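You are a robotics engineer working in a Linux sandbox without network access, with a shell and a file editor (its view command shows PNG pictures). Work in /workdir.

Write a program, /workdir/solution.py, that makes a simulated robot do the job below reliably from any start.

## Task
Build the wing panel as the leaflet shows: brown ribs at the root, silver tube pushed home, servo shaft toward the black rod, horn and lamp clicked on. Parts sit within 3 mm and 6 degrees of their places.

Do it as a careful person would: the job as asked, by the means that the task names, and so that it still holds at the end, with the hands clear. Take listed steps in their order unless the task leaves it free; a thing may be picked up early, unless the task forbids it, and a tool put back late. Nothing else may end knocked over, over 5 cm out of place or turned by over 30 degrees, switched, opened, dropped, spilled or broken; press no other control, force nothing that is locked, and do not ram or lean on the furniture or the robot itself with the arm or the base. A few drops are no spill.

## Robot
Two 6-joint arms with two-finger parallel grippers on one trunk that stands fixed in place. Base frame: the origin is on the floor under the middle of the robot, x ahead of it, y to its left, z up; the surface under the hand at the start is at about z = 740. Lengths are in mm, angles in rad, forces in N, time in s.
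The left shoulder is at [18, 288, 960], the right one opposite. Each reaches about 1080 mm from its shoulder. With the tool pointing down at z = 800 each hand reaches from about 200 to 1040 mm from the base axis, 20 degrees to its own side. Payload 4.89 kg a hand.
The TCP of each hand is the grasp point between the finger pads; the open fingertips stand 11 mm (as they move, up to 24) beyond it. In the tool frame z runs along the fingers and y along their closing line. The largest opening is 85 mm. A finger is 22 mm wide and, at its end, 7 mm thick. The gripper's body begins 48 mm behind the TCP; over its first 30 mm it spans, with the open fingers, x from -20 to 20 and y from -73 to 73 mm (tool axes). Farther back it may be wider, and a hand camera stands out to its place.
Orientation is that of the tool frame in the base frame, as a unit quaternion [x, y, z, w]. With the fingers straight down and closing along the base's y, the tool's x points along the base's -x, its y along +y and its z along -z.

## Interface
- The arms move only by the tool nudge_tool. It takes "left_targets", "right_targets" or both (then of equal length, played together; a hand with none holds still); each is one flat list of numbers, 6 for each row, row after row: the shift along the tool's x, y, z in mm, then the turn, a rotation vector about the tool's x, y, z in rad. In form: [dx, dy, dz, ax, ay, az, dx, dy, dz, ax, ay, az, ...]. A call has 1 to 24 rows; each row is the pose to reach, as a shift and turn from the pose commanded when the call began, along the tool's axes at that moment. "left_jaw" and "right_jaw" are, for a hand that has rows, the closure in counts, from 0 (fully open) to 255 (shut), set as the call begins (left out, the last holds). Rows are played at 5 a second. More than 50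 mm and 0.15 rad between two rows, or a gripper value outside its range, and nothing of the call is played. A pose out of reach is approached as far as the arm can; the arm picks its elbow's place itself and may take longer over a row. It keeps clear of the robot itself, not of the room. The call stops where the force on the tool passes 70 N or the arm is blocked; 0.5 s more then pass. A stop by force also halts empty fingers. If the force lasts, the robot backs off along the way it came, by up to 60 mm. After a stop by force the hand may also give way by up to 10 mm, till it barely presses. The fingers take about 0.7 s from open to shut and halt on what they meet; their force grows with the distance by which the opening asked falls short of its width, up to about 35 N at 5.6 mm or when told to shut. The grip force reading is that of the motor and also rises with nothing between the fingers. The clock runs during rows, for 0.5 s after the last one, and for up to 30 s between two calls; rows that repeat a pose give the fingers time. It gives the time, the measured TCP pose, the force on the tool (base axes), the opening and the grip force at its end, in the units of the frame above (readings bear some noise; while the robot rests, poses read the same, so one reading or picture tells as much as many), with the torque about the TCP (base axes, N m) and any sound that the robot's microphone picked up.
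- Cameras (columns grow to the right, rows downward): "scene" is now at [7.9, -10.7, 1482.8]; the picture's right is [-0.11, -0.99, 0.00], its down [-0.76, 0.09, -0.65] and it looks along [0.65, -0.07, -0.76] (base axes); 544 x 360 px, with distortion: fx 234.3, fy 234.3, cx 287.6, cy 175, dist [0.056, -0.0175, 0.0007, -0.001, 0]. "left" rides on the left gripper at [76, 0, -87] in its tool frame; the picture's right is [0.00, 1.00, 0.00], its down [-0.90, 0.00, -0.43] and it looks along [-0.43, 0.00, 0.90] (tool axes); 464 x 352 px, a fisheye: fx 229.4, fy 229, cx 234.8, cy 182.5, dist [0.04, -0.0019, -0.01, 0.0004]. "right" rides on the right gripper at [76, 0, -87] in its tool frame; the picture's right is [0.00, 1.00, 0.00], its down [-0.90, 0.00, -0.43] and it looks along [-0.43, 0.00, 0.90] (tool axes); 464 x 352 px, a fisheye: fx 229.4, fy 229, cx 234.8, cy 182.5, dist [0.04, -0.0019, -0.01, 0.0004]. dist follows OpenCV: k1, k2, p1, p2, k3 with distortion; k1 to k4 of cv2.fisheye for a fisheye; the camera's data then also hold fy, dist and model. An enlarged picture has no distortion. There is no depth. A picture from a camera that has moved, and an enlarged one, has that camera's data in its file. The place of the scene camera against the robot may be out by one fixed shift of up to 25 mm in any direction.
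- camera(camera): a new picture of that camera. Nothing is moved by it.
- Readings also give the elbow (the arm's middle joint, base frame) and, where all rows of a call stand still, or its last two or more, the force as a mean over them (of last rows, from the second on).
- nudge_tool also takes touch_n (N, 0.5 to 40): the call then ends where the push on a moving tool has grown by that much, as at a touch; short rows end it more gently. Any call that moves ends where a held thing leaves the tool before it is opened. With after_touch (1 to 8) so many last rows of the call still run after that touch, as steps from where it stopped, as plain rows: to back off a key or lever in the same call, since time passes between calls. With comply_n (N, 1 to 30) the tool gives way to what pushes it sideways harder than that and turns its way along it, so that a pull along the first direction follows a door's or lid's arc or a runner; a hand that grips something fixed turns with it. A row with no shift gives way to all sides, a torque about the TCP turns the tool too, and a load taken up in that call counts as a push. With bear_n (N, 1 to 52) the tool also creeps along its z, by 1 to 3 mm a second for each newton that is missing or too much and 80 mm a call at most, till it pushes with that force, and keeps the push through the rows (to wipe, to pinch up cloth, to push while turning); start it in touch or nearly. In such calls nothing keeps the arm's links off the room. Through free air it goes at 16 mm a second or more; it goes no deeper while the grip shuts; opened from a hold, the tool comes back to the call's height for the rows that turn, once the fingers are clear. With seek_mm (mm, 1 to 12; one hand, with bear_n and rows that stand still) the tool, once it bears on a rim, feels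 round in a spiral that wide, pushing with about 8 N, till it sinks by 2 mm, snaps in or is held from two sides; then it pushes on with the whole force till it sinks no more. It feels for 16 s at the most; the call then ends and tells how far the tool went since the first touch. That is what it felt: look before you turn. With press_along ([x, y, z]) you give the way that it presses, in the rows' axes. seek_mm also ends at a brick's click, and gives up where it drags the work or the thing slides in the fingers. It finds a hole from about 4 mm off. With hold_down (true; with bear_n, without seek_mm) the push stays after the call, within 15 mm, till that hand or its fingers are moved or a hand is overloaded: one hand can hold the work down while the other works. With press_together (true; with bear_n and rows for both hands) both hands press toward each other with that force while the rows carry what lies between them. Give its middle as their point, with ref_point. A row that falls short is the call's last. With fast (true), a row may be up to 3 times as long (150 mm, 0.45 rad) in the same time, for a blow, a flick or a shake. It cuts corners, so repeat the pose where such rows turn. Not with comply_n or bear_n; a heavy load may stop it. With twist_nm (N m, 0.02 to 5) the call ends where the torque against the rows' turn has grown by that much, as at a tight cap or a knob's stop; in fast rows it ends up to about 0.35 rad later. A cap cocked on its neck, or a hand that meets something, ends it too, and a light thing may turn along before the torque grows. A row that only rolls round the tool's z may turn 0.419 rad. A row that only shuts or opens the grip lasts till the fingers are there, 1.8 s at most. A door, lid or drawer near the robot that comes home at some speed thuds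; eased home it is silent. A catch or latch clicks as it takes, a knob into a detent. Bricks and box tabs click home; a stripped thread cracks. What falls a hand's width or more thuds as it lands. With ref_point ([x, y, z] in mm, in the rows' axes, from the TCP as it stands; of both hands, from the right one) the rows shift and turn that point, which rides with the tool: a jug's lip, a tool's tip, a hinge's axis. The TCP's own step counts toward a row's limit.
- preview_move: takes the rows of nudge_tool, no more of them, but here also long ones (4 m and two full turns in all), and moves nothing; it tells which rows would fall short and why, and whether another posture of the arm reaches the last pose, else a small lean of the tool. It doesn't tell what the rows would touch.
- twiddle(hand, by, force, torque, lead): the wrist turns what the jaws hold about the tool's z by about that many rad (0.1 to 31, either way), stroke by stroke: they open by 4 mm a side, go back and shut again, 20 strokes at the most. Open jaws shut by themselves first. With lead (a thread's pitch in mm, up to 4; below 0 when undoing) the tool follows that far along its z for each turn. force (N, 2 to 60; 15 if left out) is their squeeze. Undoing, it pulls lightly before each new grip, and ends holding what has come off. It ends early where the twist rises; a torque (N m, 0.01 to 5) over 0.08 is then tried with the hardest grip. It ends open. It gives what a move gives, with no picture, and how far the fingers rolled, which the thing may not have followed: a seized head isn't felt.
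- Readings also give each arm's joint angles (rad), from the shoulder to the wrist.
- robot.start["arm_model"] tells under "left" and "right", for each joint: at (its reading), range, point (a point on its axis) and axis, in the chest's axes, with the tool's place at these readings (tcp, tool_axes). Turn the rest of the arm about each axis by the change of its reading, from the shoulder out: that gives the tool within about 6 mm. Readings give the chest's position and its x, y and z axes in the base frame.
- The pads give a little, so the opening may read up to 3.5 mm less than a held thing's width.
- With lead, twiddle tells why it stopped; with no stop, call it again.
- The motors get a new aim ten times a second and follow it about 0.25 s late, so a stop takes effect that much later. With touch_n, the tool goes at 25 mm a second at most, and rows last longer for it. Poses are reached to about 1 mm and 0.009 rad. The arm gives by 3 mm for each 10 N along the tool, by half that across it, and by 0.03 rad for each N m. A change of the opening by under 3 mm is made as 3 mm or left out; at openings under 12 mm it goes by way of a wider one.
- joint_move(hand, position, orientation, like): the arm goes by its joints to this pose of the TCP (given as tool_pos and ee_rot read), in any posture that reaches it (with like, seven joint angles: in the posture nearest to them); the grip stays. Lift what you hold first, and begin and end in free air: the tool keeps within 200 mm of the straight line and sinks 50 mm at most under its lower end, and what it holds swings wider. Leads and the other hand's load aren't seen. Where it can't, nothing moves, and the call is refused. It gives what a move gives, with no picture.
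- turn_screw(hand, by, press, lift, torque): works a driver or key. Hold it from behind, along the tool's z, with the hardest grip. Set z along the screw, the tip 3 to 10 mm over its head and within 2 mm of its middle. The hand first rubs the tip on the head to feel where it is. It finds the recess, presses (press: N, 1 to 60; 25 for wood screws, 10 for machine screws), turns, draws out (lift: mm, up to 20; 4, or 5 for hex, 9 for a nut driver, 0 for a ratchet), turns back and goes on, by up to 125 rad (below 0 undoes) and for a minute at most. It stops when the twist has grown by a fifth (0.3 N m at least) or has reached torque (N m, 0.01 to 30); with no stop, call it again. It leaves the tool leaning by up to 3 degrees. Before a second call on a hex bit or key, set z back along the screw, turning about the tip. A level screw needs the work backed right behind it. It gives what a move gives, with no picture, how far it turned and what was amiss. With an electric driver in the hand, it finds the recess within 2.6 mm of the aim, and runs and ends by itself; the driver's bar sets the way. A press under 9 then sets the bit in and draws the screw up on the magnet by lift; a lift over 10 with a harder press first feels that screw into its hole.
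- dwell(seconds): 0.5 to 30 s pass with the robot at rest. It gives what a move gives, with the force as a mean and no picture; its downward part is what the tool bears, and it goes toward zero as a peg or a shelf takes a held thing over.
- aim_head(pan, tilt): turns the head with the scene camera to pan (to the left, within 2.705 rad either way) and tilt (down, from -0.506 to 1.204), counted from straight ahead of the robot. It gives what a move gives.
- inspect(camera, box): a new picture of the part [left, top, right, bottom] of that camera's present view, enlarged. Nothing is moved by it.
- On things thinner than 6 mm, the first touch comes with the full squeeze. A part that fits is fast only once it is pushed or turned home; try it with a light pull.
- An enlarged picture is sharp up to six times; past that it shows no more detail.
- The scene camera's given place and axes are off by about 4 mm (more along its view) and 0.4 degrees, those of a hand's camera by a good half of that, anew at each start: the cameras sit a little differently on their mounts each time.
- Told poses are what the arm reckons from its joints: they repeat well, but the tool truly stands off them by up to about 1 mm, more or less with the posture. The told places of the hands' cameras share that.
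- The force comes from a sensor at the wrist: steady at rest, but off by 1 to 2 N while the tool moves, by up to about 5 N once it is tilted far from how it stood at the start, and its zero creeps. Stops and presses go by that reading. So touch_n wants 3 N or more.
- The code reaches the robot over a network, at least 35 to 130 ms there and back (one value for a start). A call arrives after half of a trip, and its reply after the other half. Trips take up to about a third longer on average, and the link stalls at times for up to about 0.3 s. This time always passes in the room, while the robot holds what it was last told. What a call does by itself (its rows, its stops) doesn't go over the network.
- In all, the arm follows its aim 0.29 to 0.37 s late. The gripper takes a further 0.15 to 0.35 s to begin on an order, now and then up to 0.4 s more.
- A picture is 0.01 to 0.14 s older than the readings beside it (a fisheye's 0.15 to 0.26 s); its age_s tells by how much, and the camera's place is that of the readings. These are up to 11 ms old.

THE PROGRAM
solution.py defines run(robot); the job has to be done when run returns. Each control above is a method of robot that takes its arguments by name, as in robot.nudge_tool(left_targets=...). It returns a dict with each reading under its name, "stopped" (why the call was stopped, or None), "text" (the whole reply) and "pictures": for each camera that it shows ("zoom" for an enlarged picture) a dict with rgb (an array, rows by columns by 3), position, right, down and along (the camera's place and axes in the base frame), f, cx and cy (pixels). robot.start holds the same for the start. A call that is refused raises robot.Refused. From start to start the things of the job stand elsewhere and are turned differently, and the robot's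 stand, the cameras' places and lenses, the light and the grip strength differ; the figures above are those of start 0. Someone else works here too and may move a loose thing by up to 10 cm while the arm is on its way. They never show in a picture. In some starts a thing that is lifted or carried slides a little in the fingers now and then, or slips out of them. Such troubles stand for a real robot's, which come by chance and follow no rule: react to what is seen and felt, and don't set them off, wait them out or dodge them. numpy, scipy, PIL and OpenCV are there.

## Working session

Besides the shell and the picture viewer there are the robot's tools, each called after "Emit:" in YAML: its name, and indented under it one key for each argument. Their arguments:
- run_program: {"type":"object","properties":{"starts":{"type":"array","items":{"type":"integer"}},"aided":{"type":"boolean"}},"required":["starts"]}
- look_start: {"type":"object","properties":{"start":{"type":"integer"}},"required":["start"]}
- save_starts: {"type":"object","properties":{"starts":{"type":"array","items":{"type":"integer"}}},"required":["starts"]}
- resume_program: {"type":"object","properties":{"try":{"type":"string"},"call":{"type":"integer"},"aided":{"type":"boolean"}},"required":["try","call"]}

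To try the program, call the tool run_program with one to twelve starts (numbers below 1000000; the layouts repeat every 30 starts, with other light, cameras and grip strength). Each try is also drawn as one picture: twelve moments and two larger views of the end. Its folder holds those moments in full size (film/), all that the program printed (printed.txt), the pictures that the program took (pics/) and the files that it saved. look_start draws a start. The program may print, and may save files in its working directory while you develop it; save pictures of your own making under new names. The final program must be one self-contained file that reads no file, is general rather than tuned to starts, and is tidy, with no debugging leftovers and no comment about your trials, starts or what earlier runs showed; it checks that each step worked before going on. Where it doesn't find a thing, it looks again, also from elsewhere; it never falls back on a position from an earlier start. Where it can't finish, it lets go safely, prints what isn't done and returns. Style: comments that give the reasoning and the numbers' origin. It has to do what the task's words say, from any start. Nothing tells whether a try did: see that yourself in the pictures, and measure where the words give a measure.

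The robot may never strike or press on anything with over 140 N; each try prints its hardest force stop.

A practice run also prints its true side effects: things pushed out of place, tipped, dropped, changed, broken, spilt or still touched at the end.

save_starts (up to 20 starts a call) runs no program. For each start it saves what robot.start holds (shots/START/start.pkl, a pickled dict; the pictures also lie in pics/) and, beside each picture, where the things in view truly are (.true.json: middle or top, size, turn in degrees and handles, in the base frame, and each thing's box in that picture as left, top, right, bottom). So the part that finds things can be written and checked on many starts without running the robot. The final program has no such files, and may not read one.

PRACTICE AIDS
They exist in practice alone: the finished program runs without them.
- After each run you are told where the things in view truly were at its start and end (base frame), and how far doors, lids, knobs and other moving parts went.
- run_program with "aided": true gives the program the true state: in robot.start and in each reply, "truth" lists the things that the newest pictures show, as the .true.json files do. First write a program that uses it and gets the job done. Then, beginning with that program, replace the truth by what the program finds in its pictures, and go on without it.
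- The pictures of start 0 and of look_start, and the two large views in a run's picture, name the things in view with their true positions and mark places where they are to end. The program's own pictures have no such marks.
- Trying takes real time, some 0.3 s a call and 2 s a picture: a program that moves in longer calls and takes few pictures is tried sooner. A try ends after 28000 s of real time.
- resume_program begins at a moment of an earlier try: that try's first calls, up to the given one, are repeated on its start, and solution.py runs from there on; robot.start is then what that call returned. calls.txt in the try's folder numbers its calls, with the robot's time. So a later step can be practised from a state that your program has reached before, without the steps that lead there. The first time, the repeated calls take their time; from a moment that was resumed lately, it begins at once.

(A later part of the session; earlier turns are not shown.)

```bash
cd /workdir; cat dev/src/50_job.py
```

```text
# ------------------------------------------------------------------------------------------------- bench

WORK_AREA = ((-290, 320), (-800, 480))      # where the kit may lie, round the jig
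FREE = 1e3                                  # a sigma that leaves a freedom to the pictures
RESTING = (FREE, FREE, 0.3, 0.004, 0.004, FREE)     # sigmas for a thing that stands on a known level
SEEN = 0.3                                  # the support from which a fit counts; chance gives under 0.2


def around(shape, pose, margin):
    """The corners of a box round the posed shape, to aim a camera at."""
    return carry(pose, box(*zip(shape.low - margin, shape.high + margin)))


def recognise(pictures, shape, colour, guess, blockers, loyalty=0.0):
    """(support, pose) of a shape that rests about at the guess.

    A small outline tells little about the turn, a long one all but which end is which: each way is tried,
    and where they fit about alike, the guess is kept."""
    x, y, _ = carry(guess, shape.middle)
    ways, swing = (2, 9 / shape.radius) if shape.radius > 30 else (8, 0.4)
    fits = []
    for way in range(ways):
        pose = frame(x, y, 0, way * math.tau / ways) @ frame(-x, -y) @ guess
        pose = search(pictures, shape, colour, pose, (10, 10, 0, 0, 0, swing), blockers, 500)
        pose = refine(pictures, shape, pose, RESTING, blockers=blockers)
        fits.append((support(pictures, shape, colour, pose, blockers) + loyalty * (way == 0), pose))
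    log('     ways', [round(float(f[0]), 2) for f in fits]) if shape in (STRIP, FULL_RACK) or loyalty > 0.03 else 0  #DEV
    return max(fits, key=lambda fit: fit[0])


def raised(pose, height):
    return frame(z=height) @ pose


@dataclass(eq=False)
class Thing:
    shape: Shape
    pose: np.ndarray = None     # None while nobody knows where it is
    kind: Kind = None           # None for what is not a part of the wing
    placed: bool = False
    trace: np.ndarray = None    # where it was last, before it went missing


class Bench:
    """The robot's knowledge of what lies where on the table."""

    def __init__(self, robot):
        self.link = Link(robot)
        self.head = Head(self.link)
        self.arms = self.left, self.right = Arm(self.link, 'left'), Arm(self.link, 'right')
        self.jig = Thing(JIG, np.eye(4))
        self.things = [self.jig]

    def others(self, *but):
        return [thing for thing in self.things if thing.pose is not None and thing not in but]

    def blockers(self, *but):
        return [(thing.shape, thing.pose, 0.3) for thing in self.others(*but)]

    def room(self, shape, pose, *but, enough=12.0):
        """The least room between a posed shape and the table or anything on it."""
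        room = min(enough, carry(pose, shape.corners)[:, 2].min())
        for thing in self.others(*but):
            room = thing.shape.gap(shape, inv(thing.pose) @ pose, room)
        return room

    def find_jig(self):
        """Finds the jig with the head and makes it the frame of all places."""
        for arm in self.arms:
            self.park(arm)
        for y in (0, 350, -350):
            self.head.aim((700, y, 0))
            region = ((400, 1000), (y - 450, y + 450))
            wide = self.head.look(box(*region, (0,)))
            for guess in sightings(wide, COMBS, 'blue', region, most=2, swing=0.5):
                pose = self.fit_jig(self.head.look(around(JIG, guess, 30)), guess, 30)
                if pose is not None:
                    for camera in (self.head, *self.arms):
                        camera.jig = camera.jig @ pose
                    self.head.aim((-20, -160, 0))
                    return
        raise Trouble('the jig was not found')

    @staticmethod
    def fit_jig(picture, guess, doubt):
        """The jig's pose in a picture that shows most of it, if it is within the doubt of the guess."""
        x, y, _ = carry(guess, COMBS.middle)
        region = ((x - doubt, x + doubt), (y - doubt, y + doubt))
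        for pose in sightings(picture, COMBS, 'blue', region, frame(yaw=untwist(guess)[5]), 1, 0.08):
            pose = search([picture], COMBS, 'blue', pose, (15, 15, 25, 0, 0, 0.03))
            pose = refine([picture], JIG, pose, (FREE, FREE, FREE, 0.002, 0.002, FREE), reaches=(4, 2, 1, 1))
            if support([picture], COMBS, 'blue', pose) > SEEN:
                return pose
        return None

    def calibrate(self, arm):
        """Finds how the camera sits on the gripper and where this arm reckons the jig to be.

        Turning and leaning the hand between the views tells the two apart."""
        y = -170 + 100 * arm.side
        arm.move(frame(70, y, 250) @ DOWN, 20)
        pose = self.fit_jig(arm.look(around(JIG, np.eye(4), 40)), np.eye(4), 45)
        if pose is None:
            raise Trouble(f'the {arm.name} hand does not see the jig')
        arm.jig = arm.jig @ pose
        views = []
        for yaw, lean in ((-1.3, 0.1), (0, -0.35), (0, 0.3), (1.3, 0.1)):
            arm.move(arm.pulled_in(frame(20, y, 125, yaw) @ DOWN @ turn(y=lean) @ frame(x=-45)))
            picture = arm.look(box((-45, 125), (y - 85, y + 85), (BED,)))
            pose = search([picture], COMBS, 'blue', np.eye(4), (9, 9, 6, 0, 0, 0.012))
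            pose = refine([picture], JIG, pose, (5, 5, 5, 0.01, 0.01, 0.01), reaches=(2, 1, 0.5, 0.5))
            if support([picture], COMBS, 'blue', pose) > SEEN:
                views.append((picture, Edges(picture, JIG, pose, most=60).points, pose))
        if len(views) < 3:
            raise Trouble(f'the {arm.name} hand does not see the jig')

        def misfit(v):
            errors = [v / (20, 20, 20, 0.002, 0.002, 0.02, 3, 3, 3, 0.005, 0.005, 0.005)]
            for picture, points, pose in views:
                expected = picture.pose @ inv(twist(v[6:])) @ inv(picture.pose) @ twist(v[:6])
                error = (picture.pixels(points, expected) - picture.pixels(points, pose))
                errors.append((error / picture.scale(points)[:, None]).ravel() / 0.3)
            return np.concatenate(errors)

        solution = least_squares(misfit, np.zeros(12), x_scale=[1, 1, 1, 0.003, 0.003, 0.003] * 2).x
        arm.jig, arm.mount = arm.jig @ twist(solution[:6]), twist(solution[6:])

    def panorama(self):
        """The whole work area as the head sees it with both arms out of the way."""
        for arm in self.arms:
            self.park(arm)
        picture = self.head.panorama(box(*WORK_AREA, (0,)))
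        self.anchor(self.head, [picture], 5.0)
        picture.keep_to_table()
        return picture

    def anchor(self, camera, pictures, doubt=1.0):
        """Takes the error of the camera's told pose out, by what the first picture shows of the jig."""
        blockers = self.blockers(self.jig)
        reaches = (3, 2, 1, 0.5) if doubt > 2 else REACHES
        pose = refine(pictures[:1], JIG, np.eye(4), (doubt, doubt, doubt, 1e-5, 1e-5, 0.004), None, blockers, reaches)
        camera.jig = camera.jig @ pose
        for picture in pictures:
            picture.pose = inv(pose) @ picture.pose
            picture.blockers = [(shape, inv(pose) @ where, margin) for shape, where, margin in picture.blockers]
        if camera in self.arms and camera.held:
            camera.held.pose = camera.tool @ inv(camera.grip)

    def survey(self):
        """Finds the leaflet, the rack and every part, each in what the ones before leave unexplained."""
        picture = self.panorama()

        def add(shape, pose, kind=None):
            self.things.append(Thing(shape, pose, kind))
            if pose is not None:
                picture.cover(shape, pose)
            return self.things[-1]

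        def best(shape, colour, height):
            fits = [recognise([picture], shape, colour, guess, self.blockers(), 0.03)
                    for guess in sightings(picture, shape, colour, WORK_AREA, frame(z=height), 3)]
            seen, pose = max(fits, key=lambda fit: fit[0], default=(0, None))
            return pose if seen > 0.2 else None

        picture.cover(JIG, np.eye(4))
        for foot in sightings(picture, LEAFLET_FOOT, 'paper', ((140, 420), (-500, 200)), most=1, swing=0.6):
            add(LEAFLET, search([picture], LEAFLET, 'paper', foot, (25, 25, 0, 0, 0, 0.05)))
        rack = best(FULL_RACK, 'wood', 0)
        if rack is None:
            raise Trouble('the rack of ribs was not found')
        add(RACK, rack)
        paleness = [support([picture], RIB, 'balsa', rack @ slot) for slot in RACK_SLOTS]
        for slot, rank in zip(RACK_SLOTS, np.argsort(np.argsort(paleness))):
            add(RIB, rack @ slot, BROWN_RIB if rank < 3 else BALSA_RIB)
        for kinds, tray in (((SPRUCE_SPAR,) * 3, SPAR_TRAY), ((EDGE_STRIP, CARBON_ROD, SILVER_TUBE), LONG_TRAY)):
            parts = [add(kind.shape, best(kind.shape, kind.colour, kind.shelf), kind) for kind in kinds]
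            if all(part.pose is not None for part in parts):
                # The tray lies under the middle of its parts; the trailing edge shows which way round.
                x, y, _ = np.median([part.pose[:3, 3] for part in parts], axis=0)
                add(tray, frame(x, y, 0, untwist(parts[0].pose)[5]))
        for kind in (WING_TIP, SERVO_MOUNT, RED_LAMP, SERVO_HORN, AILERON_SERVO):
            add(kind.shape, best(kind.shape, kind.colour, 0), kind)

    def views(self, point):
        """Pictures in which to look for a missing part: the head's, then the hands', from that point outward."""
        yield self.panorama()
        spots = product(*(np.linspace(low + 100, high - 100, round((high - low) / 220)) for low, high in WORK_AREA))
        for x, y in (point[:2], *sorted(spots, key=lambda spot: norm(spot - point[:2]))):
            arm = self.left if y > -250 else self.right
            self.travel(arm, arm.pulled_in(frame(x, y, 170) @ DOWN), 0)
            yield arm.look(box((x - 140, x + 140), (y - 140, y + 140), (0,)))

    def guesses(self, part):
        """Poses at which the part may be, the likely ones first."""
        kind = part.kind
        if part.trace is not None:
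            yield part.trace
        for picture in self.views(np.zeros(3) if part.trace is None else part.trace[:3, 3]):
            blockers = self.blockers(part)
            for thing in self.others(part):
                if thing.shape not in (RACK, SPAR_TRAY, LONG_TRAY):
                    picture.cover(thing.shape, thing.pose)
            fits = [recognise([picture], part.shape, kind.colour, guess, blockers) for height in {0, kind.shelf}
                    for guess in sightings(picture, part.shape, kind.colour, WORK_AREA, frame(z=height), 3)]
            log('   guesses', [(round(f[0], 2), untwist(f[1])[:3].round()) for f in fits])  #DEV
            yield from (pose for seen, pose in sorted(fits, key=lambda fit: -fit[0]) if seen > 0.2)

    def park(self, arm):
        goal = inv(arm.jig) @ arm.parking
        if norm((arm.tool - goal)[:3, 3]) > 30:
            arm.move(raised(arm.tool, max(0, 130 - arm.tool[2, 3])))
            arm.move(goal)

    def travel(self, arm, goal, opening=None, room=10.0):
        """Takes the hand, and what it holds, up, across and down to the goal, as low as keeps clear of all."""
        self.park(self.left if arm is self.right else self.right)
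        loads = [(gripper(round(max(arm.width, opening or 0))), np.eye(4))]
        loads += [(arm.held.shape, inv(arm.grip))] if arm.held else []
        start = arm.tool

        def clear(legs):
            poses = [pose for a, b in zip(legs, legs[1:]) for pose in [a] + arm.path(a, b, 20)]
            return all(arm.posture(pose)[0] > 0 and self.room(shape, pose @ offset, arm.held) >= room
                       for pose in poses for shape, offset in loads)

        for height, detour in product(range(80, 280, 15), (False, True)):
            ends = [arm.pulled_in(raised(pose, max(0, height - pose[2, 3]))) for pose in (start, goal)]
            # The detour keeps to the front of the table, where a long part can turn clear of the leaflet.
            legs = [ends[0], *(frame(min(0, -50 - pose[0, 3])) @ pose for pose in ends if detour), ends[1]]
            if clear(legs):
                break
        else:
            raise Trouble(f'there is no clear way for the {arm.name} arm')
        if norm(legs[0] - start) > 2:
            arm.move(legs[0])
        arm.resync()
        for before, pose in zip(legs, (*legs[1:], goal)):
            if norm(pose - before) > 0.01 or opening:
                arm.move(pose, opening)
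```

```bash
cd /workdir; cat dev/src/60_build.py; cat dev/hooks.py dev/cases.py
```

```text
# ---------------------------------------------------------------------------------------------- building

@dataclass
class Seat:
    """A place of the wing and the kind of part that belongs there."""
    name: str
    kind: Kind
    pose: np.ndarray        # in the frame of the base
    entry: float            # mm from the first touch to home
    base: 'Seat' = None     # the seat of the part that it goes on; None for the jig
    clicks: bool = False
    part: Thing = None

    @property
    def target(self):
        return (self.base.part.pose if self.base else np.eye(4)) @ self.pose


def leaflet_steps():
    """The seats in the leaflet's order."""
    spanwise = math.pi / 2
    tip = Seat('wing tip', WING_TIP, frame(25, TIP_SLOT, BED), 9.4)
    mount = Seat('servo mount', SERVO_MOUNT, frame(30, -215, 45.6), 12.4)
    servo = Seat('servo', AILERON_SERVO, frame(z=-6.2), 18.6, mount)
    return [Seat('lower spar', SPRUCE_SPAR, frame(0, -164, BED, spanwise), 7.3),
            *(Seat(f'rib {number}', BROWN_RIB if number <= 3 else BALSA_RIB, frame(25, y, BED), 9.4)
              for number, y in enumerate(SLOTS, 1)),
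            tip,
            Seat('front top spar', SPRUCE_SPAR, frame(0, -163.6, 52, spanwise), 6),
            Seat('rear top spar', SPRUCE_SPAR, frame(60, -163.6, 44.3, spanwise), 7),
            Seat('trailing edge', EDGE_STRIP, frame(122.6, -157, BED, -spanwise), 7),
            Seat('black rod', CARBON_ROD, frame(-46, -163.6, 45.2, spanwise), 7.5),
            Seat('silver tube', SILVER_TUBE, frame(22, -40.5, 40, spanwise), 135),
            mount, servo,
            Seat('lamp', RED_LAMP, frame(-0.8, 2, 28.1), 6.1, tip, True),
            Seat('horn', SERVO_HORN, frame(SHAFT, 0, 29.6), 4.8, servo, True)]


TOP_SPARS = Shape([box((-5, 5), (-339, 11), (52, 58)), box((55, 65), (-339, 11), (44.3, 50.3))])
RUBS = ((0, 0), (1, 0), (-1, 0), (0, 1), (0, -1), (2, 0), (-2, 0))     # mm; the seats are tightest along x
PLAY = 10.0     # mm by which the fingers open wider than a part


def tool_on_part(x, z, yaw, lean):
    """The tool's pose on a part, with the fingertips' middle at (x, 0, z) and their lower corner kept as high."""
    return frame(x, 0, z + 9 * abs(math.sin(lean)), yaw) @ DOWN @ turn(y=lean) @ frame(z=-FINGERTIP)


class Builder(Bench):
    def __init__(self, robot):
        super().__init__(robot)
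        self.seats = leaflet_steps()
        self.failed_grips = []      # poses of the tool at which taking a part went wrong

    def plan(self, part, target, arms=None, room=0.4):
        """How to take the part so that one arm can also put it on the target.

        Gives the arm, the tool's pose on the part, and the part's pose and target, turned to suit if it is
        symmetric; or None."""
        kind = part.kind
        fingers = gripper(round(kind.width + PLAY))
        turns = [frame(yaw=k * math.tau / kind.turns) for k in range(kind.turns)]
        arms = arms or (self.arms if part.pose[1, 3] > -330 else self.arms[::-1])

        def best_turn(arm, pose, grip):
            options = []
            for tool, turned in ((pose @ t @ grip, pose @ t) for t in turns):
                if arm.reaches(tool) and arm.reaches(raised(tool, 45)):
                    gap = min(self.room(fingers, raised(tool, height), part, enough=3.0) for height in (0, 12))
                    strain = 0.1 * abs(arm.roll(tool)) + max(0, 1 - arm.posture(tool)[0] / 30)
                    failures = sum(norm((tool - failed)[:3, 3]) < 4 for failed in self.failed_grips)
                    options.append((gap - strain - 2 * failures, gap, turned))
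            return max(options, key=lambda option: option[0], default=(-FREE, -FREE, None))

        plans = []
        for lean, arm, (rank, (x, z)), yaw in product((0, -0.2, 0.2, -0.4, 0.4), arms, enumerate(kind.grips),
                                                      (0, math.pi)):
            cost = 4 * abs(lean) + 0.5 * arms.index(arm) + 0.3 * rank
            if plans and max(plan[0] for plan in plans) > 3 - cost:
                continue
            grip = tool_on_part(x, z, yaw, lean)
            take, put = best_turn(arm, part.pose, grip), best_turn(arm, target, grip)
            if min(take[1], put[1]) > room:
                plans.append((min(take[0], put[0]) - cost, arm, grip, take[2], put[2]))
        return max(plans, key=lambda plan: plan[0])[1:] if plans else None

    def sight(self, part, target):
        """Looks at the part from where the hand will take it; gives that hand, or None if the part isn't there.

        Of a long part, an end is seen first."""
        plan = self.plan(part, target) or self.plan(part, part.pose, room=-FREE)
        if plan is None:
            return None
        arm, grip, part.pose, _ = plan
        kind, pictures, blockers = part.kind, [], self.blockers(part)
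        shifts = [0.0]
        if part.shape in (SPAR, STRIP, ROD, TUBE):
            shifts.insert(0, math.copysign(part.shape.high[0] - 35, grip[0, 0]) - grip[0, 3])
        for shift in shifts:
            self.travel(arm, arm.pulled_in(raised(part.pose @ frame(shift) @ grip, 60)), kind.width + PLAY)
            pictures.append(arm.look(around(part.shape, part.pose, 20)))
        # Seen edge on, a rib hardly shows which end is which; the head has seen that from the side.
        _, pose = recognise(pictures, part.shape, kind.colour, part.pose, blockers, 0.3 if part.shape is RIB else 0.04)
        seen = min(support([picture], part.shape, kind.colour, pose, blockers) for picture in pictures)
        log('   sight', untwist(inv(part.pose) @ pose) * DEG, round(seen, 2))  #DEV
        show('sight', pictures, [(part.shape, pose, blockers)])  #DEV
        part.pose = pose
        return arm if seen > SEEN else None

    def find(self, part, target):
        """Goes from guess to guess until a hand sees the part; gives that hand."""
        part.trace = part.trace if part.pose is None else part.pose
        for part.pose in self.guesses(part):
            arm = self.sight(part, target)
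            if arm:
                return arm
            part.pose = None
        raise Trouble(f'the {part.kind.name} was not found')

    def pick(self, arm, part, target):
        """Takes the part that the arm has just seen; gives the target, turned to suit."""
        arm, grip, part.pose, target = self.plan(part, target, (arm,))
        tool = part.pose @ grip
        log('   plan', arm.name, untwist(grip @ frame(z=FINGERTIP))[:3], 'lean', np.degrees(np.arccos(-grip[2, 2])).round(), 'roll', round(arm.roll(tool), 2), round(arm.roll(target @ grip), 2))  #DEV
        self.travel(arm, raised(tool, part.shape.high[2] - grip[2, 3] + FINGERTIP + 14), part.kind.width + PLAY, 5)
        if arm.feel(tool, 5, 4) and arm.tool[2, 3] - tool[2, 3] > 1.5:
            self.failed_grips.append(tool)
            raise Trouble(f'the fingers met something on their way to the {part.kind.name}')
        miss = untwist(inv(tool) @ arm.tool)
        arm.set_fingers(0)
        log('   closed', arm.width, 'miss', miss * DEG, 'force', arm.reading('wrist_force'))  #DEV
        if not -3.5 < arm.width - part.kind.width < 1.5 or arm.width < 1.5:
            arm.set_fingers(part.kind.width + PLAY)
            self.failed_grips.append(tool)
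            raise Trouble(f'the fingers did not close on the {part.kind.name}')
        # The fingers centre and align the part; only along their faces does it keep the offset that it had.
        arm.held, arm.grip, arm.origin = part, grip @ twist(miss * (1, 0, 1, 0, 1, 0)), arm.tool
        arm.move(raised(arm.tool, 25))
        return target

    def let_go(self, arm):
        """Frees the hand after trouble: what it still holds goes back to where it was taken."""
        part = arm.held
        if part and arm.width > part.kind.width - 3.5:
            self.travel(arm, raised(arm.origin, 30))
            arm.feel(arm.origin, 5, 3)
            arm.held, part.pose = None, arm.tool @ inv(arm.grip)
            arm.set_fingers(part.kind.width + PLAY)
        elif part:
            log('   DROP at', untwist(inv(arm.origin @ inv(arm.grip)) @ arm.tool @ inv(arm.grip)) * DEG, 'call', self.link.robot.n, 't', self.link.reply['clock'])  #DEV
            arm.held, part.pose = None, arm.origin @ inv(arm.grip)
        if arm.tool[2, 3] < 80:
            arm.move(raised(arm.tool, 100 - arm.tool[2, 3]))

    def measure(self, arm, seat):
        """Sees how the held part sits in the fingers and where its seat is, both in the same pictures."""
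        part, shape, colour = arm.held, arm.held.shape, arm.held.kind.colour
        part.pose = arm.tool @ inv(arm.grip)
        near = carry(arm.tool, box((-15, 110), (-60, 60), (20, 50)))
        pictures = [arm.look(near)]
        if shape.radius < 50:
            pictures.append(arm.look(np.vstack([around(shape, pose, 10) for pose in (part.pose, seat.target)])))
        self.anchor(arm, pictures)
        if shape.radius > 50:
            pictures.append(self.head.look(around(shape, part.pose, 20)))
            pictures[-1].blockers.append(arm.body)
            self.anchor(self.head, pictures[-1:])
        else:
            pictures = pictures[1:]
        # A part can only slide along the fingers' faces and pivot between them.
        seen, pose = confirm(pictures, shape, 'pale' if colour == 'white' else colour, part.pose,
                             (0.7, 0.4, 0.3, 0.005, 0.005, 0.01), (7, 0, 5, 0, min(0.25, 9 / shape.radius), 0),
                             self.blockers(part))
        log('   held', untwist(inv(part.pose) @ pose) * DEG, round(seen, 2), 'jig', untwist(arm.jig)[:3])  #DEV
        if seen < 0.2:
            raise Trouble(f'the {part.kind.name} is not seen in the fingers')
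        part.pose, arm.grip = pose, inv(pose) @ arm.tool
        if seat.base:
            base = seat.base.part
            before = base.pose  #DEV
            base.pose = refine(pictures, base.shape, base.pose, (1, 1, 0.2, 0.01, 0.01, 0.03), None,
                               self.blockers(base))
            log('   base', untwist(inv(before) @ base.pose) * DEG)  #DEV
            show('base', pictures, [(base.shape, base.pose, self.blockers(base))])  #DEV
        elif seat.kind is SERVO_MOUNT:
            spars = [thing for thing in self.things if thing.kind is SPRUCE_SPAR]
            shift = refine(pictures, TOP_SPARS, np.eye(4), (1, 1e-3, 1e-3, 1e-5, 1e-5, 1e-5), None,
                           self.blockers(*spars))
            log('   spars', untwist(shift))  #DEV
            seat.pose = frame(30 + shift[0, 3] - seat.pose[0, 3]) @ seat.pose

    def put(self, arm, seat, turned):
        """Lowers the held part into its seat, or slides the tube in, and lets go."""
        part = arm.held
        way = np.array([0, 1.0, 0]) if seat.kind is SILVER_TUBE else UP
        sideways = np.array([[1.0, 0, 0], np.cross(way, (1, 0, 0))])

        def tool_at(distance, shift=(0, 0)):
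            return frame(*way * distance + shift @ sideways) @ seat.target @ turned @ arm.grip

        def short():
            return (arm.tool - tool_at(0))[:3, 3] @ way

        def goes_home():
            """Where it jams, the part is rubbed sideways under a light push until it drops in."""
            for shift in RUBS:
                if any(shift):
                    arm.move(tool_at(short() - 1, shift))
                for distance in (*np.arange(short() - 40, 5, -40), -3.5):
                    if arm.feel(tool_at(distance, shift), 5, 3 if distance > 0 else 1.5):
                        break
                log('   feel', shift, untwist(inv(seat.target @ turned) @ arm.tool @ inv(arm.grip)) * DEG, arm.reading('wrist_force'))  #DEV
                if short() < (3.2 if seat.clicks else 1.8):
                    return not seat.clicks or self.click(arm, tool_at(-12, shift))
            return False

        hover = seat.entry + (22 if seat.kind is SILVER_TUBE else 7)
        self.travel(arm, tool_at(hover + 6), room=8)
        for _ in range(3):
            for _ in range(3):
                before = tool_at(hover)
                arm.move(before)
                self.measure(arm, seat)
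                change = untwist(inv(before) @ tool_at(hover))
                if norm(change[:3]) + part.shape.radius * norm(change[3:]) < 2.5:
                    break
            arm.move(tool_at(seat.entry + 3))
            log('   at entry', untwist(inv(seat.target @ turned) @ arm.tool @ inv(arm.grip)) * DEG, arm.reading('wrist_force'))  #DEV
            if goes_home():
                break
            arm.move(frame(*way * (hover - short())) @ arm.tool)
        else:
            raise Trouble(f'the {seat.name} does not go home')
        part.pose, arm.held = seat.target, None
        arm.set_fingers(part.kind.width + PLAY)
        arm.move(raised(arm.tool, 50))

    def click(self, arm, beyond):
        """Presses toward a pose beyond the seat, harder each time, until the part is heard to snap on."""
        self.link.heard = ''
        for force in (12, 18, 24, 30):
            arm.feel(beyond, force, 1.5)
            log('   press', force, arm.tool[:3, 3] - beyond[:3, 3] - 12 * UP, arm.reading('wrist_force'), self.link.heard)  #DEV
            if 'snap' in self.link.heard or 'click' in self.link.heard:
                return True
        return False

    def inspect(self, arm, seat):
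        """Looks at a part that was put in its seat, and tells whether it sits right."""
        part = seat.part
        shape = part.shape
        pictures = [arm.look(carry(arm.tool, box((-30, 110), (-60, 60), (70, 100))))]
        if shape.radius < 50:
            pictures.append(arm.look(around(shape, part.pose, 10)))
        self.anchor(arm, pictures)
        if shape.radius > 50:
            pictures.append(self.head.look(around(shape, part.pose, 20)))
            pictures[-1].blockers.append(arm.body)
            self.anchor(self.head, pictures[-1:])
        tilt = min(0.15, 6 / shape.radius)
        seen, part.pose = confirm(pictures, shape, part.kind.colour, seat.target, (1, 1, 0.2, 0.005, 0.005, 0.03),
                                  (6, 4, 6, 0.03, tilt, tilt), self.blockers(part))
        log('   placed', untwist(inv(seat.target) @ part.pose) * DEG, round(seen, 2))  #DEV

    def fit(self, seat):
        """Gets a part into the seat, with as many new beginnings as slips and moved parts call for."""
        loose = [thing for thing in self.things if thing.kind is seat.kind and not thing.placed]
        part = min(loose, key=lambda thing: FREE if thing.pose is None else norm((thing.pose - seat.target)[:3, 3]))
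        for _ in range(6):
            try:
                for arm in self.arms:
                    self.let_go(arm)
                arm = self.find(part, seat.target)
                stop = seat if self.plan(part, seat.target) else self.stopover(part, seat)
                if not self.plan(part, stop.target, (arm,)):
                    arm = self.find(part, stop.target)
                target = self.pick(arm, part, stop.target)
                self.put(arm, stop, inv(stop.target) @ target)
                if stop is seat:
                    seat.part, part.placed = part, True
                    self.inspect(arm, seat)
                    return
            except Trouble as trouble:
                print(f'{seat.name}: {trouble}')
        raise Trouble(f'the {seat.name} could not be fitted')

    def stopover(self, part, seat):
        """A free place where one arm can leave the part for the other, which reaches the seat."""
        if part.shape is RIB:
            places = [frame(25, y, BED) for y in SLOTS[3:]]
        else:
            places = [frame(x, y, 0, yaw) for x in (-120, -180) for y in range(-450, 150, 50) for yaw in (0, 1.57)]
        start = part.pose
        for place in places:
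            if self.room(part.shape, raised(place, 3), part) > 0 and self.plan(part, place):
                part.pose = place
                onward = self.plan(part, seat.target)
                part.pose = start
                if onward:
                    return Seat(f'stopover of the {seat.name}', part.kind, place, 9.4 if part.shape is RIB else 2)
        raise Trouble(f'the {part.kind.name} is out of reach')

    def prepare(self):
        self.find_jig()
        self.survey()
        for thing in self.things:  #DEV
            log(thing.kind.name if thing.kind else '-', None if thing.pose is None else (untwist(thing.pose) * DEG)[[0, 1, 5]].round(), end='; ')  #DEV
        for arm in self.arms:
            self.park(self.left if arm is self.right else self.right)
            self.calibrate(arm)

    def build(self):
        for seat in self.seats:
            if seat.part is None:
                log('==', seat.name, 'call', self.link.robot.n, 't', self.link.reply['clock']); snapshot(self)  #DEV
                self.fit(seat)
        for arm in self.arms:
            self.park(arm)


def run(robot):
    builder = Builder(robot)
    try:
        builder.prepare()
        builder.build()
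    except Trouble as trouble:
        print(trouble)


# ---- development only
import pickle as _pk, io as _io, base64 as _b64, zlib as _zl
np.set_printoptions(precision=2,suppress=True,linewidth=170,legacy='1.25')
def _pack(r):
    r=dict(r); r['pictures']={k:{**v,'rgb':None} for k,v in r.get('pictures',{}).items()}
    r.pop('arm_model',None); r['text']=r.get('text','')[:2500]; return r
class _Rec:
    def __init__(s,robot):
        s._r=robot; s.start=robot.start; s.Refused=robot.Refused; s._f=open('rec.pkl','wb'); s.n=0
        _pk.dump(('start',{},_pack(robot.start)),s._f)
    def __getattr__(s,name):
        def f(**k):
            s.n+=1
            r=getattr(s._r,name)(**k)
            _pk.dump((name,k,_pack(r)),s._f); s._f.flush(); return r
        return f
def _names():
    return {k:v for k,v in globals().items() if isinstance(v,(Shape,Kind)) or (isinstance(v,type) and v.__module__==Shape.__module__)}
def snapshot(builder):
    robot=builder.link.robot
    if getattr(robot,'replay',False) is True: return
    builder.link.reply=_pack(builder.link.reply)
    for c in (builder.head,*builder.arms): c.data={**c.data,'rgb':None}
    with open(f'state_{robot.n+_OFFSET[0]}.pkl','wb') as f: _pickler(f,robot).dump(builder)
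def restore(data,robot):
    names={**_names(),'robot':robot}
    class U(_pk.Unpickler):
        def persistent_load(s,k): return gripper(*k) if isinstance(k,tuple) else names[k]
    return U(_io.BytesIO(data)).load()
_run=run; _OFFSET=[0]; _STATE=None
def run(robot):
    robot=robot if getattr(robot,'replay',False) is True else _Rec(robot)
    if _STATE:
        builder=restore(_zl.decompress(_b64.b64decode(_STATE)),robot)
        builder.link.reply={**builder.link.reply,**robot.start}
        Builder.prepare=lambda self:None
        Builder.__new__=lambda cls,*a:builder
        Builder.__init__=lambda self,*a:None
    _run(robot)
DEG=np.array([1,1,1,57.3,57.3,57.3]); _shown=[0]; SHOW=[None]
_cases=[]
def _pickler(f,robot=None):
    ids={id(v):k for k,v in _names().items()}; ids[id(robot)]='robot'
    class P(_pk.Pickler):
        def persistent_id(s,o): return ids.get(id(o)) or getattr(o,'_key',None) if isinstance(o,Shape) else ids.get(id(o)) if o is not None else None
    return P(f)
_gripper=gripper
def gripper(*a):
    g=_gripper(*a); g._key=a; return g
_picture=Camera.picture
def _numbered(self,*a):
    p=_picture(self,*a); p.call=self.link.robot.n; p.mat=self.mat; return p
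Camera.picture=_numbered
def show(tag,pictures,items,*extra):
    _shown[0]+=1
    if SHOW[0]: return SHOW[0](_shown[0],tag,pictures,items)
    if not _cases: _cases.append(open('cases.pkl','wb'))
    f=_io.BytesIO(); _pickler(f).dump((tag,[(p.call,p.focal,p.centre,p.pose,p.mat,p.blockers) for p in pictures],items,extra))
    _pk.dump(f.getvalue(),_cases[0]); _cases[0].flush()
_print=print; _log=[]
def log(*a,**k):
    # the long log goes to a file, so that the reply of a run stays short
    if _log==[]: _log.append(open('log.txt','w'))
    _print(*a,**k,file=_log[0],flush=True)
def print(*a,**k):
    log(*a,**k); _print(*a,**k)
"""cases.py folder first last [cols] [scale] [tags]: draws the fits that a run made between those calls"""
import sys; sys.path.insert(0,'/workdir/dev')
from rp import *
def cases(S,folder,first=0,last=1e9,tags=None):
    f=open(folder+'/cases.pkl','rb'); files=picfiles(folder)
    while True:
        try: tag,ps,items,extra=S.restore(pickle.load(f),None)
        except EOFError: return
        if not first<=ps[-1][0]<=last or (tags and tag not in tags): continue
        pictures=[]
        for call,focal,centre,pose,mat,bl in ps:
            p=S.Picture(cv2.imread(files[call])[:,:,::-1].copy(),focal,centre,pose,mat); p.blockers=bl; p.call=call; pictures.append(p)
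        yield tag,pictures,items,extra
def name(S,sh): return next(k for k,v in vars(S).items() if v is sh)
if __name__=='__main__':
    S=devlib(); a=sys.argv; ims=[]; sc=float(a[5]) if len(a)>5 else 1
    for tag,pictures,items,extra in cases(S,a[1],int(a[2]),int(a[3]),a[6].split(',') if len(a)>6 else None):
        for p in pictures:
            im=None
            for (sh,T,bl),c in list(zip(items,((255,0,255),(0,255,255))))[::-1]: im=draw(S,p,sh,T,im,c,sc,bl)
            cv2.putText(im,f'{p.call} {tag}',(3,14),0,.5,(0,0,255),1); ims.append(im)
    tile(ims,int(a[4]) if len(a)>4 else 4)
```

```bash
cd /workdir; ls runs/020_start1 runs/020_start1/film; cat runs/020_start1/log.txt | cut -c1-220 | grep -v "^     near" | head -150
```

```text
runs/020_start1:
calls.txt
cases.pkl
film
film.png
log.txt
pics
printed.txt
rec.pkl
solution.py
state_121.pkl
state_145.pkl
state_169.pkl
state_193.pkl
state_217.pkl
state_241.pkl
state_287.pkl
state_318.pkl
state_347.pkl
state_376.pkl
state_40.pkl
state_405.pkl
state_451.pkl
state_475.pkl
state_71.pkl
state_97.pkl

runs/020_start1/film:
00_0s.png
01_43s.png
02_95s.png
03_140s.png
04_196s.png
05_303s.png
06_416s.png
07_635s.png
08_744s.png
09_871s.png
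10_1073s.png
11_1246s.png
     ways [0.63, 0.36]
     ways [0.16, 0.12]
     ways [0.15, 0.14]
     ways [0.8, 0.55]
     ways [0.43, 0.29]
     ways [0.36, 0.24]
- [0. 0. 0.]; - [ 221. -238.    9.]; - [  68. -540.    2.]; balsa rib [  65. -450.    2.]; brown rib [  66. -480.    2.]; balsa rib [  67. -510.    2.]; balsa rib [  68. -540.    2.]; brown rib [  69. -570.    2.]; balsa
     ways [0.64, 0.6]
   sight [ 0.61  0.33  0.03 -0.   -0.06  0.14] 0.52
   plan left [51.5  0.   2. ] lean 0.0 roll -1.12 -1.15
   closed 9.9 miss [ 0.05 -0.05  0.02  0.06  0.14 -0.  ] force [-1.1, -0.2, 0.8]
   held [-0.17  0.64  0.2  -0.01 -0.02 -0.17] 0.66 jig [669.33 214.8  739.09]
   at entry [-0.52  0.04 10.45  0.02  0.01 -0.33] [-0.5, -0.2, 0.2]
   feel (0, 0) [ 0.25 -0.3   0.    0.02 -0.15 -0.17] [-0.7, 0.2, 1.1]
   placed [-0.    0.09  0.13 -0.    0.   -0.11] 0.67
== rib 1 call 71 t 105.5
     ways [0.93, 0.56]
   sight [ 1.07  0.23  0.09  0.   -0.02 -0.  ] 0.63
   plan right [ 0.  0. 10.] lean 0.0 roll -0.01 -0.64
   closed 3.9 miss [-0.1   0.    0.35 -0.02  0.21 -0.01] force [-0.3, -0.1, 0.3]
   held [ 0.18 -0.61 -0.01  0.15  0.04 -0.15] 0.58 jig [668.3  215.07 738.2 ]
   at entry [-0.22  0.06 12.18 -0.04 -0.14  0.11] [0.4, 0.7, 0.9]
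   feel (0, 0) [-0.7  -0.15  0.18 -0.04 -0.14  0.11] [0.2, 0.1, 1.3]
   placed [ 0.55 -0.12  0.07  0.01  0.08  0.02] 0.63
== rib 2 call 97 t 142.3
     ways [0.92, 0.55]
   sight [ 3.91  0.6   0.09  0.02 -0.02 -0.01] 0.62
   plan right [ 0.  0. 10.] lean 0.0 roll 0.12 -0.6
   closed 3.9 miss [ 0.4  -0.42  0.1   0.   -0.12  0.02] force [-0.2, -0.1, 0.5]
   held [-0.12 -0.6   0.24  0.17  0.17 -0.21] 0.54 jig [667.32 215.13 738.2 ]
   at entry [-0.07  0.17 12.43 -0.02 -0.25 -0.05] [-0.1, 0.0, 0.6]
   feel (0, 0) [-0.35  0.06 -0.37 -0.02  0.1  -0.05] [0.6, 0.1, 0.9]
   placed [-0.42  0.1   0.04  0.05  0.01 -0.08] 0.59
== rib 3 call 121 t 174.0
     ways [0.91, 0.55]
   sight [ 3.08  0.28  0.08  0.01 -0.01 -0.1 ] 0.61
   plan right [ 0.  0. 10.] lean 0.0 roll 0.21 -0.56
   closed 3.9 miss [-0.48 -0.24 -0.7  -0.24 -0.03 -0.12] force [-0.2, -0.1, 0.9]
   held [ 0.04 -0.52  0.3   0.17  0.27 -0.18] 0.51 jig [667.36 215.08 738.21]
   at entry [ 0.19  0.19 12.63  0.1  -0.12 -0.  ] [-0.3, 0.1, 0.2]
   feel (0, 0) [ 0.04 -0.13 -0.67  0.1  -0.01 -0.  ] [0.1, 0.5, 1.5]
   placed [-0.19 -0.18  0.05  0.07  0.03 -0.07] 0.56
== rib 4 call 145 t 206.3
     ways [1.04, 0.68]
   sight [ 2.45 -0.08  0.12  0.01 -0.02 -0.22] 0.74
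   plan right [ 0.  0. 10.] lean 0.0 roll -0.05 -0.51
   closed 3.9 miss [ 0.03  0.03 -0.38  0.1  -0.13 -0.09] force [0.1, 0.0, 0.3]
   held [ 0.14 -0.4   0.16  0.13  0.14 -0.22] 0.62 jig [667.89 215.28 738.16]
   at entry [-0.36  0.6  12.53  0.06  0.3  -0.16] [0.0, 0.0, 0.7]
   feel (0, 0) [-0.37  0.48 -0.37  0.06  0.19 -0.16] [0.1, 0.7, 1.4]
   placed [-0.58  0.22  0.08  0.03  0.04 -0.18] 0.71
== rib 5 call 169 t 236.2
     ways [1.05, 0.68]
   sight [ 2.08 -0.52  0.12  0.01 -0.02 -0.3 ] 0.75
   plan right [ 0.  0. 10.] lean 0.0 roll 0.03 -0.46
   closed 3.9 miss [-0.2  -0.26 -0.06 -0.13  0.33 -0.18] force [-0.1, -0.7, 0.7]
   held [ 0.09 -0.38  0.09  0.23  0.05 -0.19] 0.64 jig [667.93 215.4  738.17]
   at entry [-0.44  0.05 12.23  0.27  0.1   0.08] [0.5, 0.0, 0.6]
   feel (0, 0) [-0.19  0.24  0.03  0.27 -0.13  0.08] [-0.3, -0.1, 1.9]
   placed [-0.25  0.21  0.07  0.09  0.02 -0.07] 0.7
== rib 6 call 193 t 266.2
     ways [1.05, 0.68]
   sight [ 1.66 -0.17  0.13  0.01 -0.03 -0.32] 0.75
   plan right [ 0.  0. 10.] lean 0.0 roll 0.08 -0.37
   closed 3.9 miss [ 0.28  0.25 -0.15 -0.13  0.11 -0.28] force [0.0, -0.2, 0.5]
   held [-0.27 -0.49  0.22  0.06  0.14 -0.21] 0.63 jig [668.44 215.32 738.46]
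   at entry [-0.42 -0.21 12.37  0.22  0.18 -0.06] [0.0, -0.1, 0.4]
   feel (0, 0) [ 0.   -0.42 -0.43  0.22  0.18 -0.06] [0.2, -0.1, 0.9]
   placed [-0.24 -0.29  0.06 -0.03  0.03 -0.13] 0.71
== rib 7 call 217 t 296.1
     ways [1.04, 0.66]
   sight [ 1.53 -0.32  0.1  -0.   -0.02 -0.3 ] 0.74
   plan right [ 0.  0. 10.] lean 0.0 roll 0.17 -0.32
   closed 3.9 miss [-0.15  0.09 -0.41 -0.02 -0.02 -0.27] force [0.3, -0.1, 0.7]
   held [-0.14 -0.44  0.04  0.14 -0.02 -0.35] 0.69 jig [669.94 215.31 738.5 ]
   at entry [ 0.34  0.28 12.54  0.3  -0.08 -0.16] [0.5, 0.1, 0.4]
   feel (0, 0) [ 0.06  0.29  0.34  0.18 -0.08 -0.16] [0.4, -0.2, 1.3]
   placed [-0.09 -0.04  0.08 -0.06  0.06 -0.35] 0.72
== wing tip call 241 t 325.7
     ways [0.65, 0.4]
   sight [ 2.73 -0.17  0.02  0.   -0.08  0.12] 0.61
   plan right [0. 0. 8.] lean 0.0 roll 0.3 -0.25
   closed 22.1 miss [ 0.01  0.23 -0.07  0.06  0.29 -0.06] force [0.4, 0.2, 0.7]
   held [-0.62 -0.43 -0.53  0.18 -0.49 -0.33] 0.46 jig [669.37 215.2  738.44]
   at entry [ 0.02  0.35 12.14  0.11  0.18  0.08] [0.0, -0.1, 0.6]
   feel (0, 0) [-0.33  0.23  2.14  0.11  0.3   0.08] [0.4, -0.1, 1.6]
   feel (1, 0) [-0.23 -0.03  2.14 -0.01  0.3   0.08] [-0.8, 0.1, 1.9]
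   feel (-1, 0) [-1.27 -0.    2.24 -0.12  0.18  0.08] [-0.3, 0.2, 2.0]
   feel (0, 1) [-1.37  0.43  2.14 -0.24  0.18  0.08] [0.3, 0.3, 1.7]
   feel (0, -1) [-1.3  -0.13  1.84 -0.01  0.41 -0.03] [0.5, 1.4, 0.8]
   feel (2, 0) [-0.36 -0.33  2.14 -0.01  0.18 -0.03] [-0.3, 0.4, 1.8]
   feel (-2, 0) [-1.93 -0.24  1.93 -0.01 -0.05 -0.03] [1.9, 0.1, 1.2]
   held [-0.22  0.2  -0.34  0.03 -0.26 -0.01] 0.46 jig [669.15 215.4  738.6 ]
   at entry [-0.02  0.1  12.53  0.02 -0.31 -0.02] [0.1, 0.3, 0.4]
   feel (0, 0) [ 0.29 -0.21  7.13  0.02  0.03  0.1 ] [0.3, 0.2, 2.5]
   feel (1, 0) [1.09 0.13 6.94 0.24 0.38 0.09] [0.2, -0.2, 2.7]
   feel (-1, 0) [-1.03 -0.09  1.53  0.25 -0.08  0.1 ] [-0.1, 0.1, 1.2]
   placed [ 0.02 -0.28  0.08 -0.07  0.1   0.07] 0.49
== front top spar call 287 t 382.8
     ways [0.65, 0.61]
   sight [-2.03  0.35  0.02  0.   -0.01  0.03] 0.54
   plan left [ 6.5  0.  -1.5] lean 0.0 roll -1.18 -1.23
   closed 9.9 miss [-0.18  0.22  0.13  0.13 -0.01  0.04] force [-0.7, -0.8, 0.8]
   held [ 0.64 -0.66  0.25  0.01 -0.   -0.15] 0.68 jig [669.15 214.7  739.01]
   at entry [ 0.25  0.04  9.26 -0.26 -0.09  0.14] [-0.6, -0.6, 1.4]
   feel (0, 0) [-0.28 -0.33  0.36 -0.18 -0.01  0.14] [-0.8, 0.1, 1.5]
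   placed [ 0.61 -0.4   0.11 -0.   -0.04  0.16] 0.75
== rear top spar call 318 t 422.7
     ways [0.63, 0.59]
   sight [-1.98 -0.15  0.01  0.   -0.    0.12] 0.53
   plan left [ 6.5  0.  -1.5] lean 0.0 roll -1.15 -1.25
   closed 9.9 miss [-0.16  0.12 -0.12  0.06  0.25 -0.03] force [-0.8, -0.2, 1.3]
   held [ 0.87 -0.43  0.28 -0.   -0.1  -0.15] 0.67 jig [669.12 214.84 739.2 ]
   at entry [-0.19 -0.45  9.86  0.21 -0.26 -0.14] [-1.4, 0.1, 1.1]
   feel (0, 0) [-0.21  0.05  0.09  0.21  0.06 -0.14] [-0.4, 0.1, 1.1]
   placed [-0.06 -0.29  0.1  -0.01 -0.03 -0.06] 0.68
== trailing edge call 347 t 456.2
     ways [0.71, 0.67]
   sight [-1.71 -1.12  0.03  0.01  0.    0.03] 0.57
   plan left [-44.5   0.   -2. ] lean 0.0 roll -0.28 -1.33
   closed 25.3 miss [-0.24  0.41  0.3   0.03  0.04 -0.14] force [-0.7, -0.9, 0.5]
   held [-0.32  0.7   0.49  0.03  0.03 -0.15] 0.78 jig [668.79 215.18 739.23]
   at entry [ 0.45 -0.19 10.31 -0.02 -0.08 -0.08] [-0.8, -0.8, 0.7]
   feel (0, 0) [ 0.45  0.12  0.71 -0.02 -0.08 -0.08] [0.2, -0.5, 2.0]
   placed [0.55 0.55 0.17 0.05 0.1  0.2 ] 0.75
== black rod call 376 t 492.3
     ways [0.47, 0.43]
   sight [ 0.15  0.48 -0.01  0.    0.    0.15] 0.33
   plan left [ 6.5  0.  -1. ] lean 0.0 roll -0.19 -1.2
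   closed 5.5 miss [-0.23  0.06  0.32 -0.12  0.11  0.14] force [-0.4, -0.5, 1.1]
   held [ 0.47 -0.46  0.13  0.01  0.06 -0.07] 0.57 jig [669.02 214.62 738.98]
   at entry [-0.07 -0.04 10.24  0.06  0.08  0.02] [-0.5, -0.4, 0.6]
   feel (0, 0) [ 0.02  0.54 -2.16  0.06  0.08  0.1 ] [-2.9, -0.3, 4.2]
   placed [ 0.14 -0.   -0.03 -0.    0.03 -0.03] 0.59
== silver tube call 405 t 528.9
     ways [0.73, 0.69]
   sight [-0.54  0.98 -0.14 -0.   -0.22 -0.14] 0.61
   plan left [90.  0.  1.] lean 0.0 roll -0.15 -1.54
   closed 7.6 miss [-0.25  0.42  0.22  0.11 -0.27 -0.13] force [-1.0, 0.1, 1.0]
   held [ 2.   -0.16  1.46  0.01  0.31 -0.23] 0.43 jig [669.21 214.58 739.15]
   held [-0.03 -0.03  0.04  0.   -0.08 -0.04] 0.4 jig [669.21 214.58 739.15]
   at entry [138.14  -0.59   0.33  -0.02   0.12   0.21] [-0.1, 1.1, 0.4]
   feel (0, 0) [134.51  -0.45   0.28  -0.02  -0.04   0.05] [-0.6, 2.1, 0.8]
   feel (1, 0) [133.41  -1.26   0.68  -0.02  -0.04   0.05] [-0.6, 2.3, 0.4]
   feel (-1, 0) [123.54   0.81   0.33  -0.02   0.12   0.04] [-0.6, -0.5, 0.9]
   feel (0, 1) [87.38 -0.27 -0.6  -0.1   0.04  0.21] [-0.5, 2.2, 0.3]
   feel (0, -1) [84.28 -0.18  1.7  -0.1   0.04  0.21] [-0.6, 1.8, 0.9]
   feel (2, 0) [40.55 -2.12  0.42 -0.02  0.12  0.04] [-0.7, 2.6, 1.1]
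   feel (-2, 0) [-3.56  1.66  0.62 -0.02  0.12  0.04] [-0.9, 0.9, 0.5]
   placed [-0.83 -0.46  1.91  0.    0.07  0.82] 0.53
```

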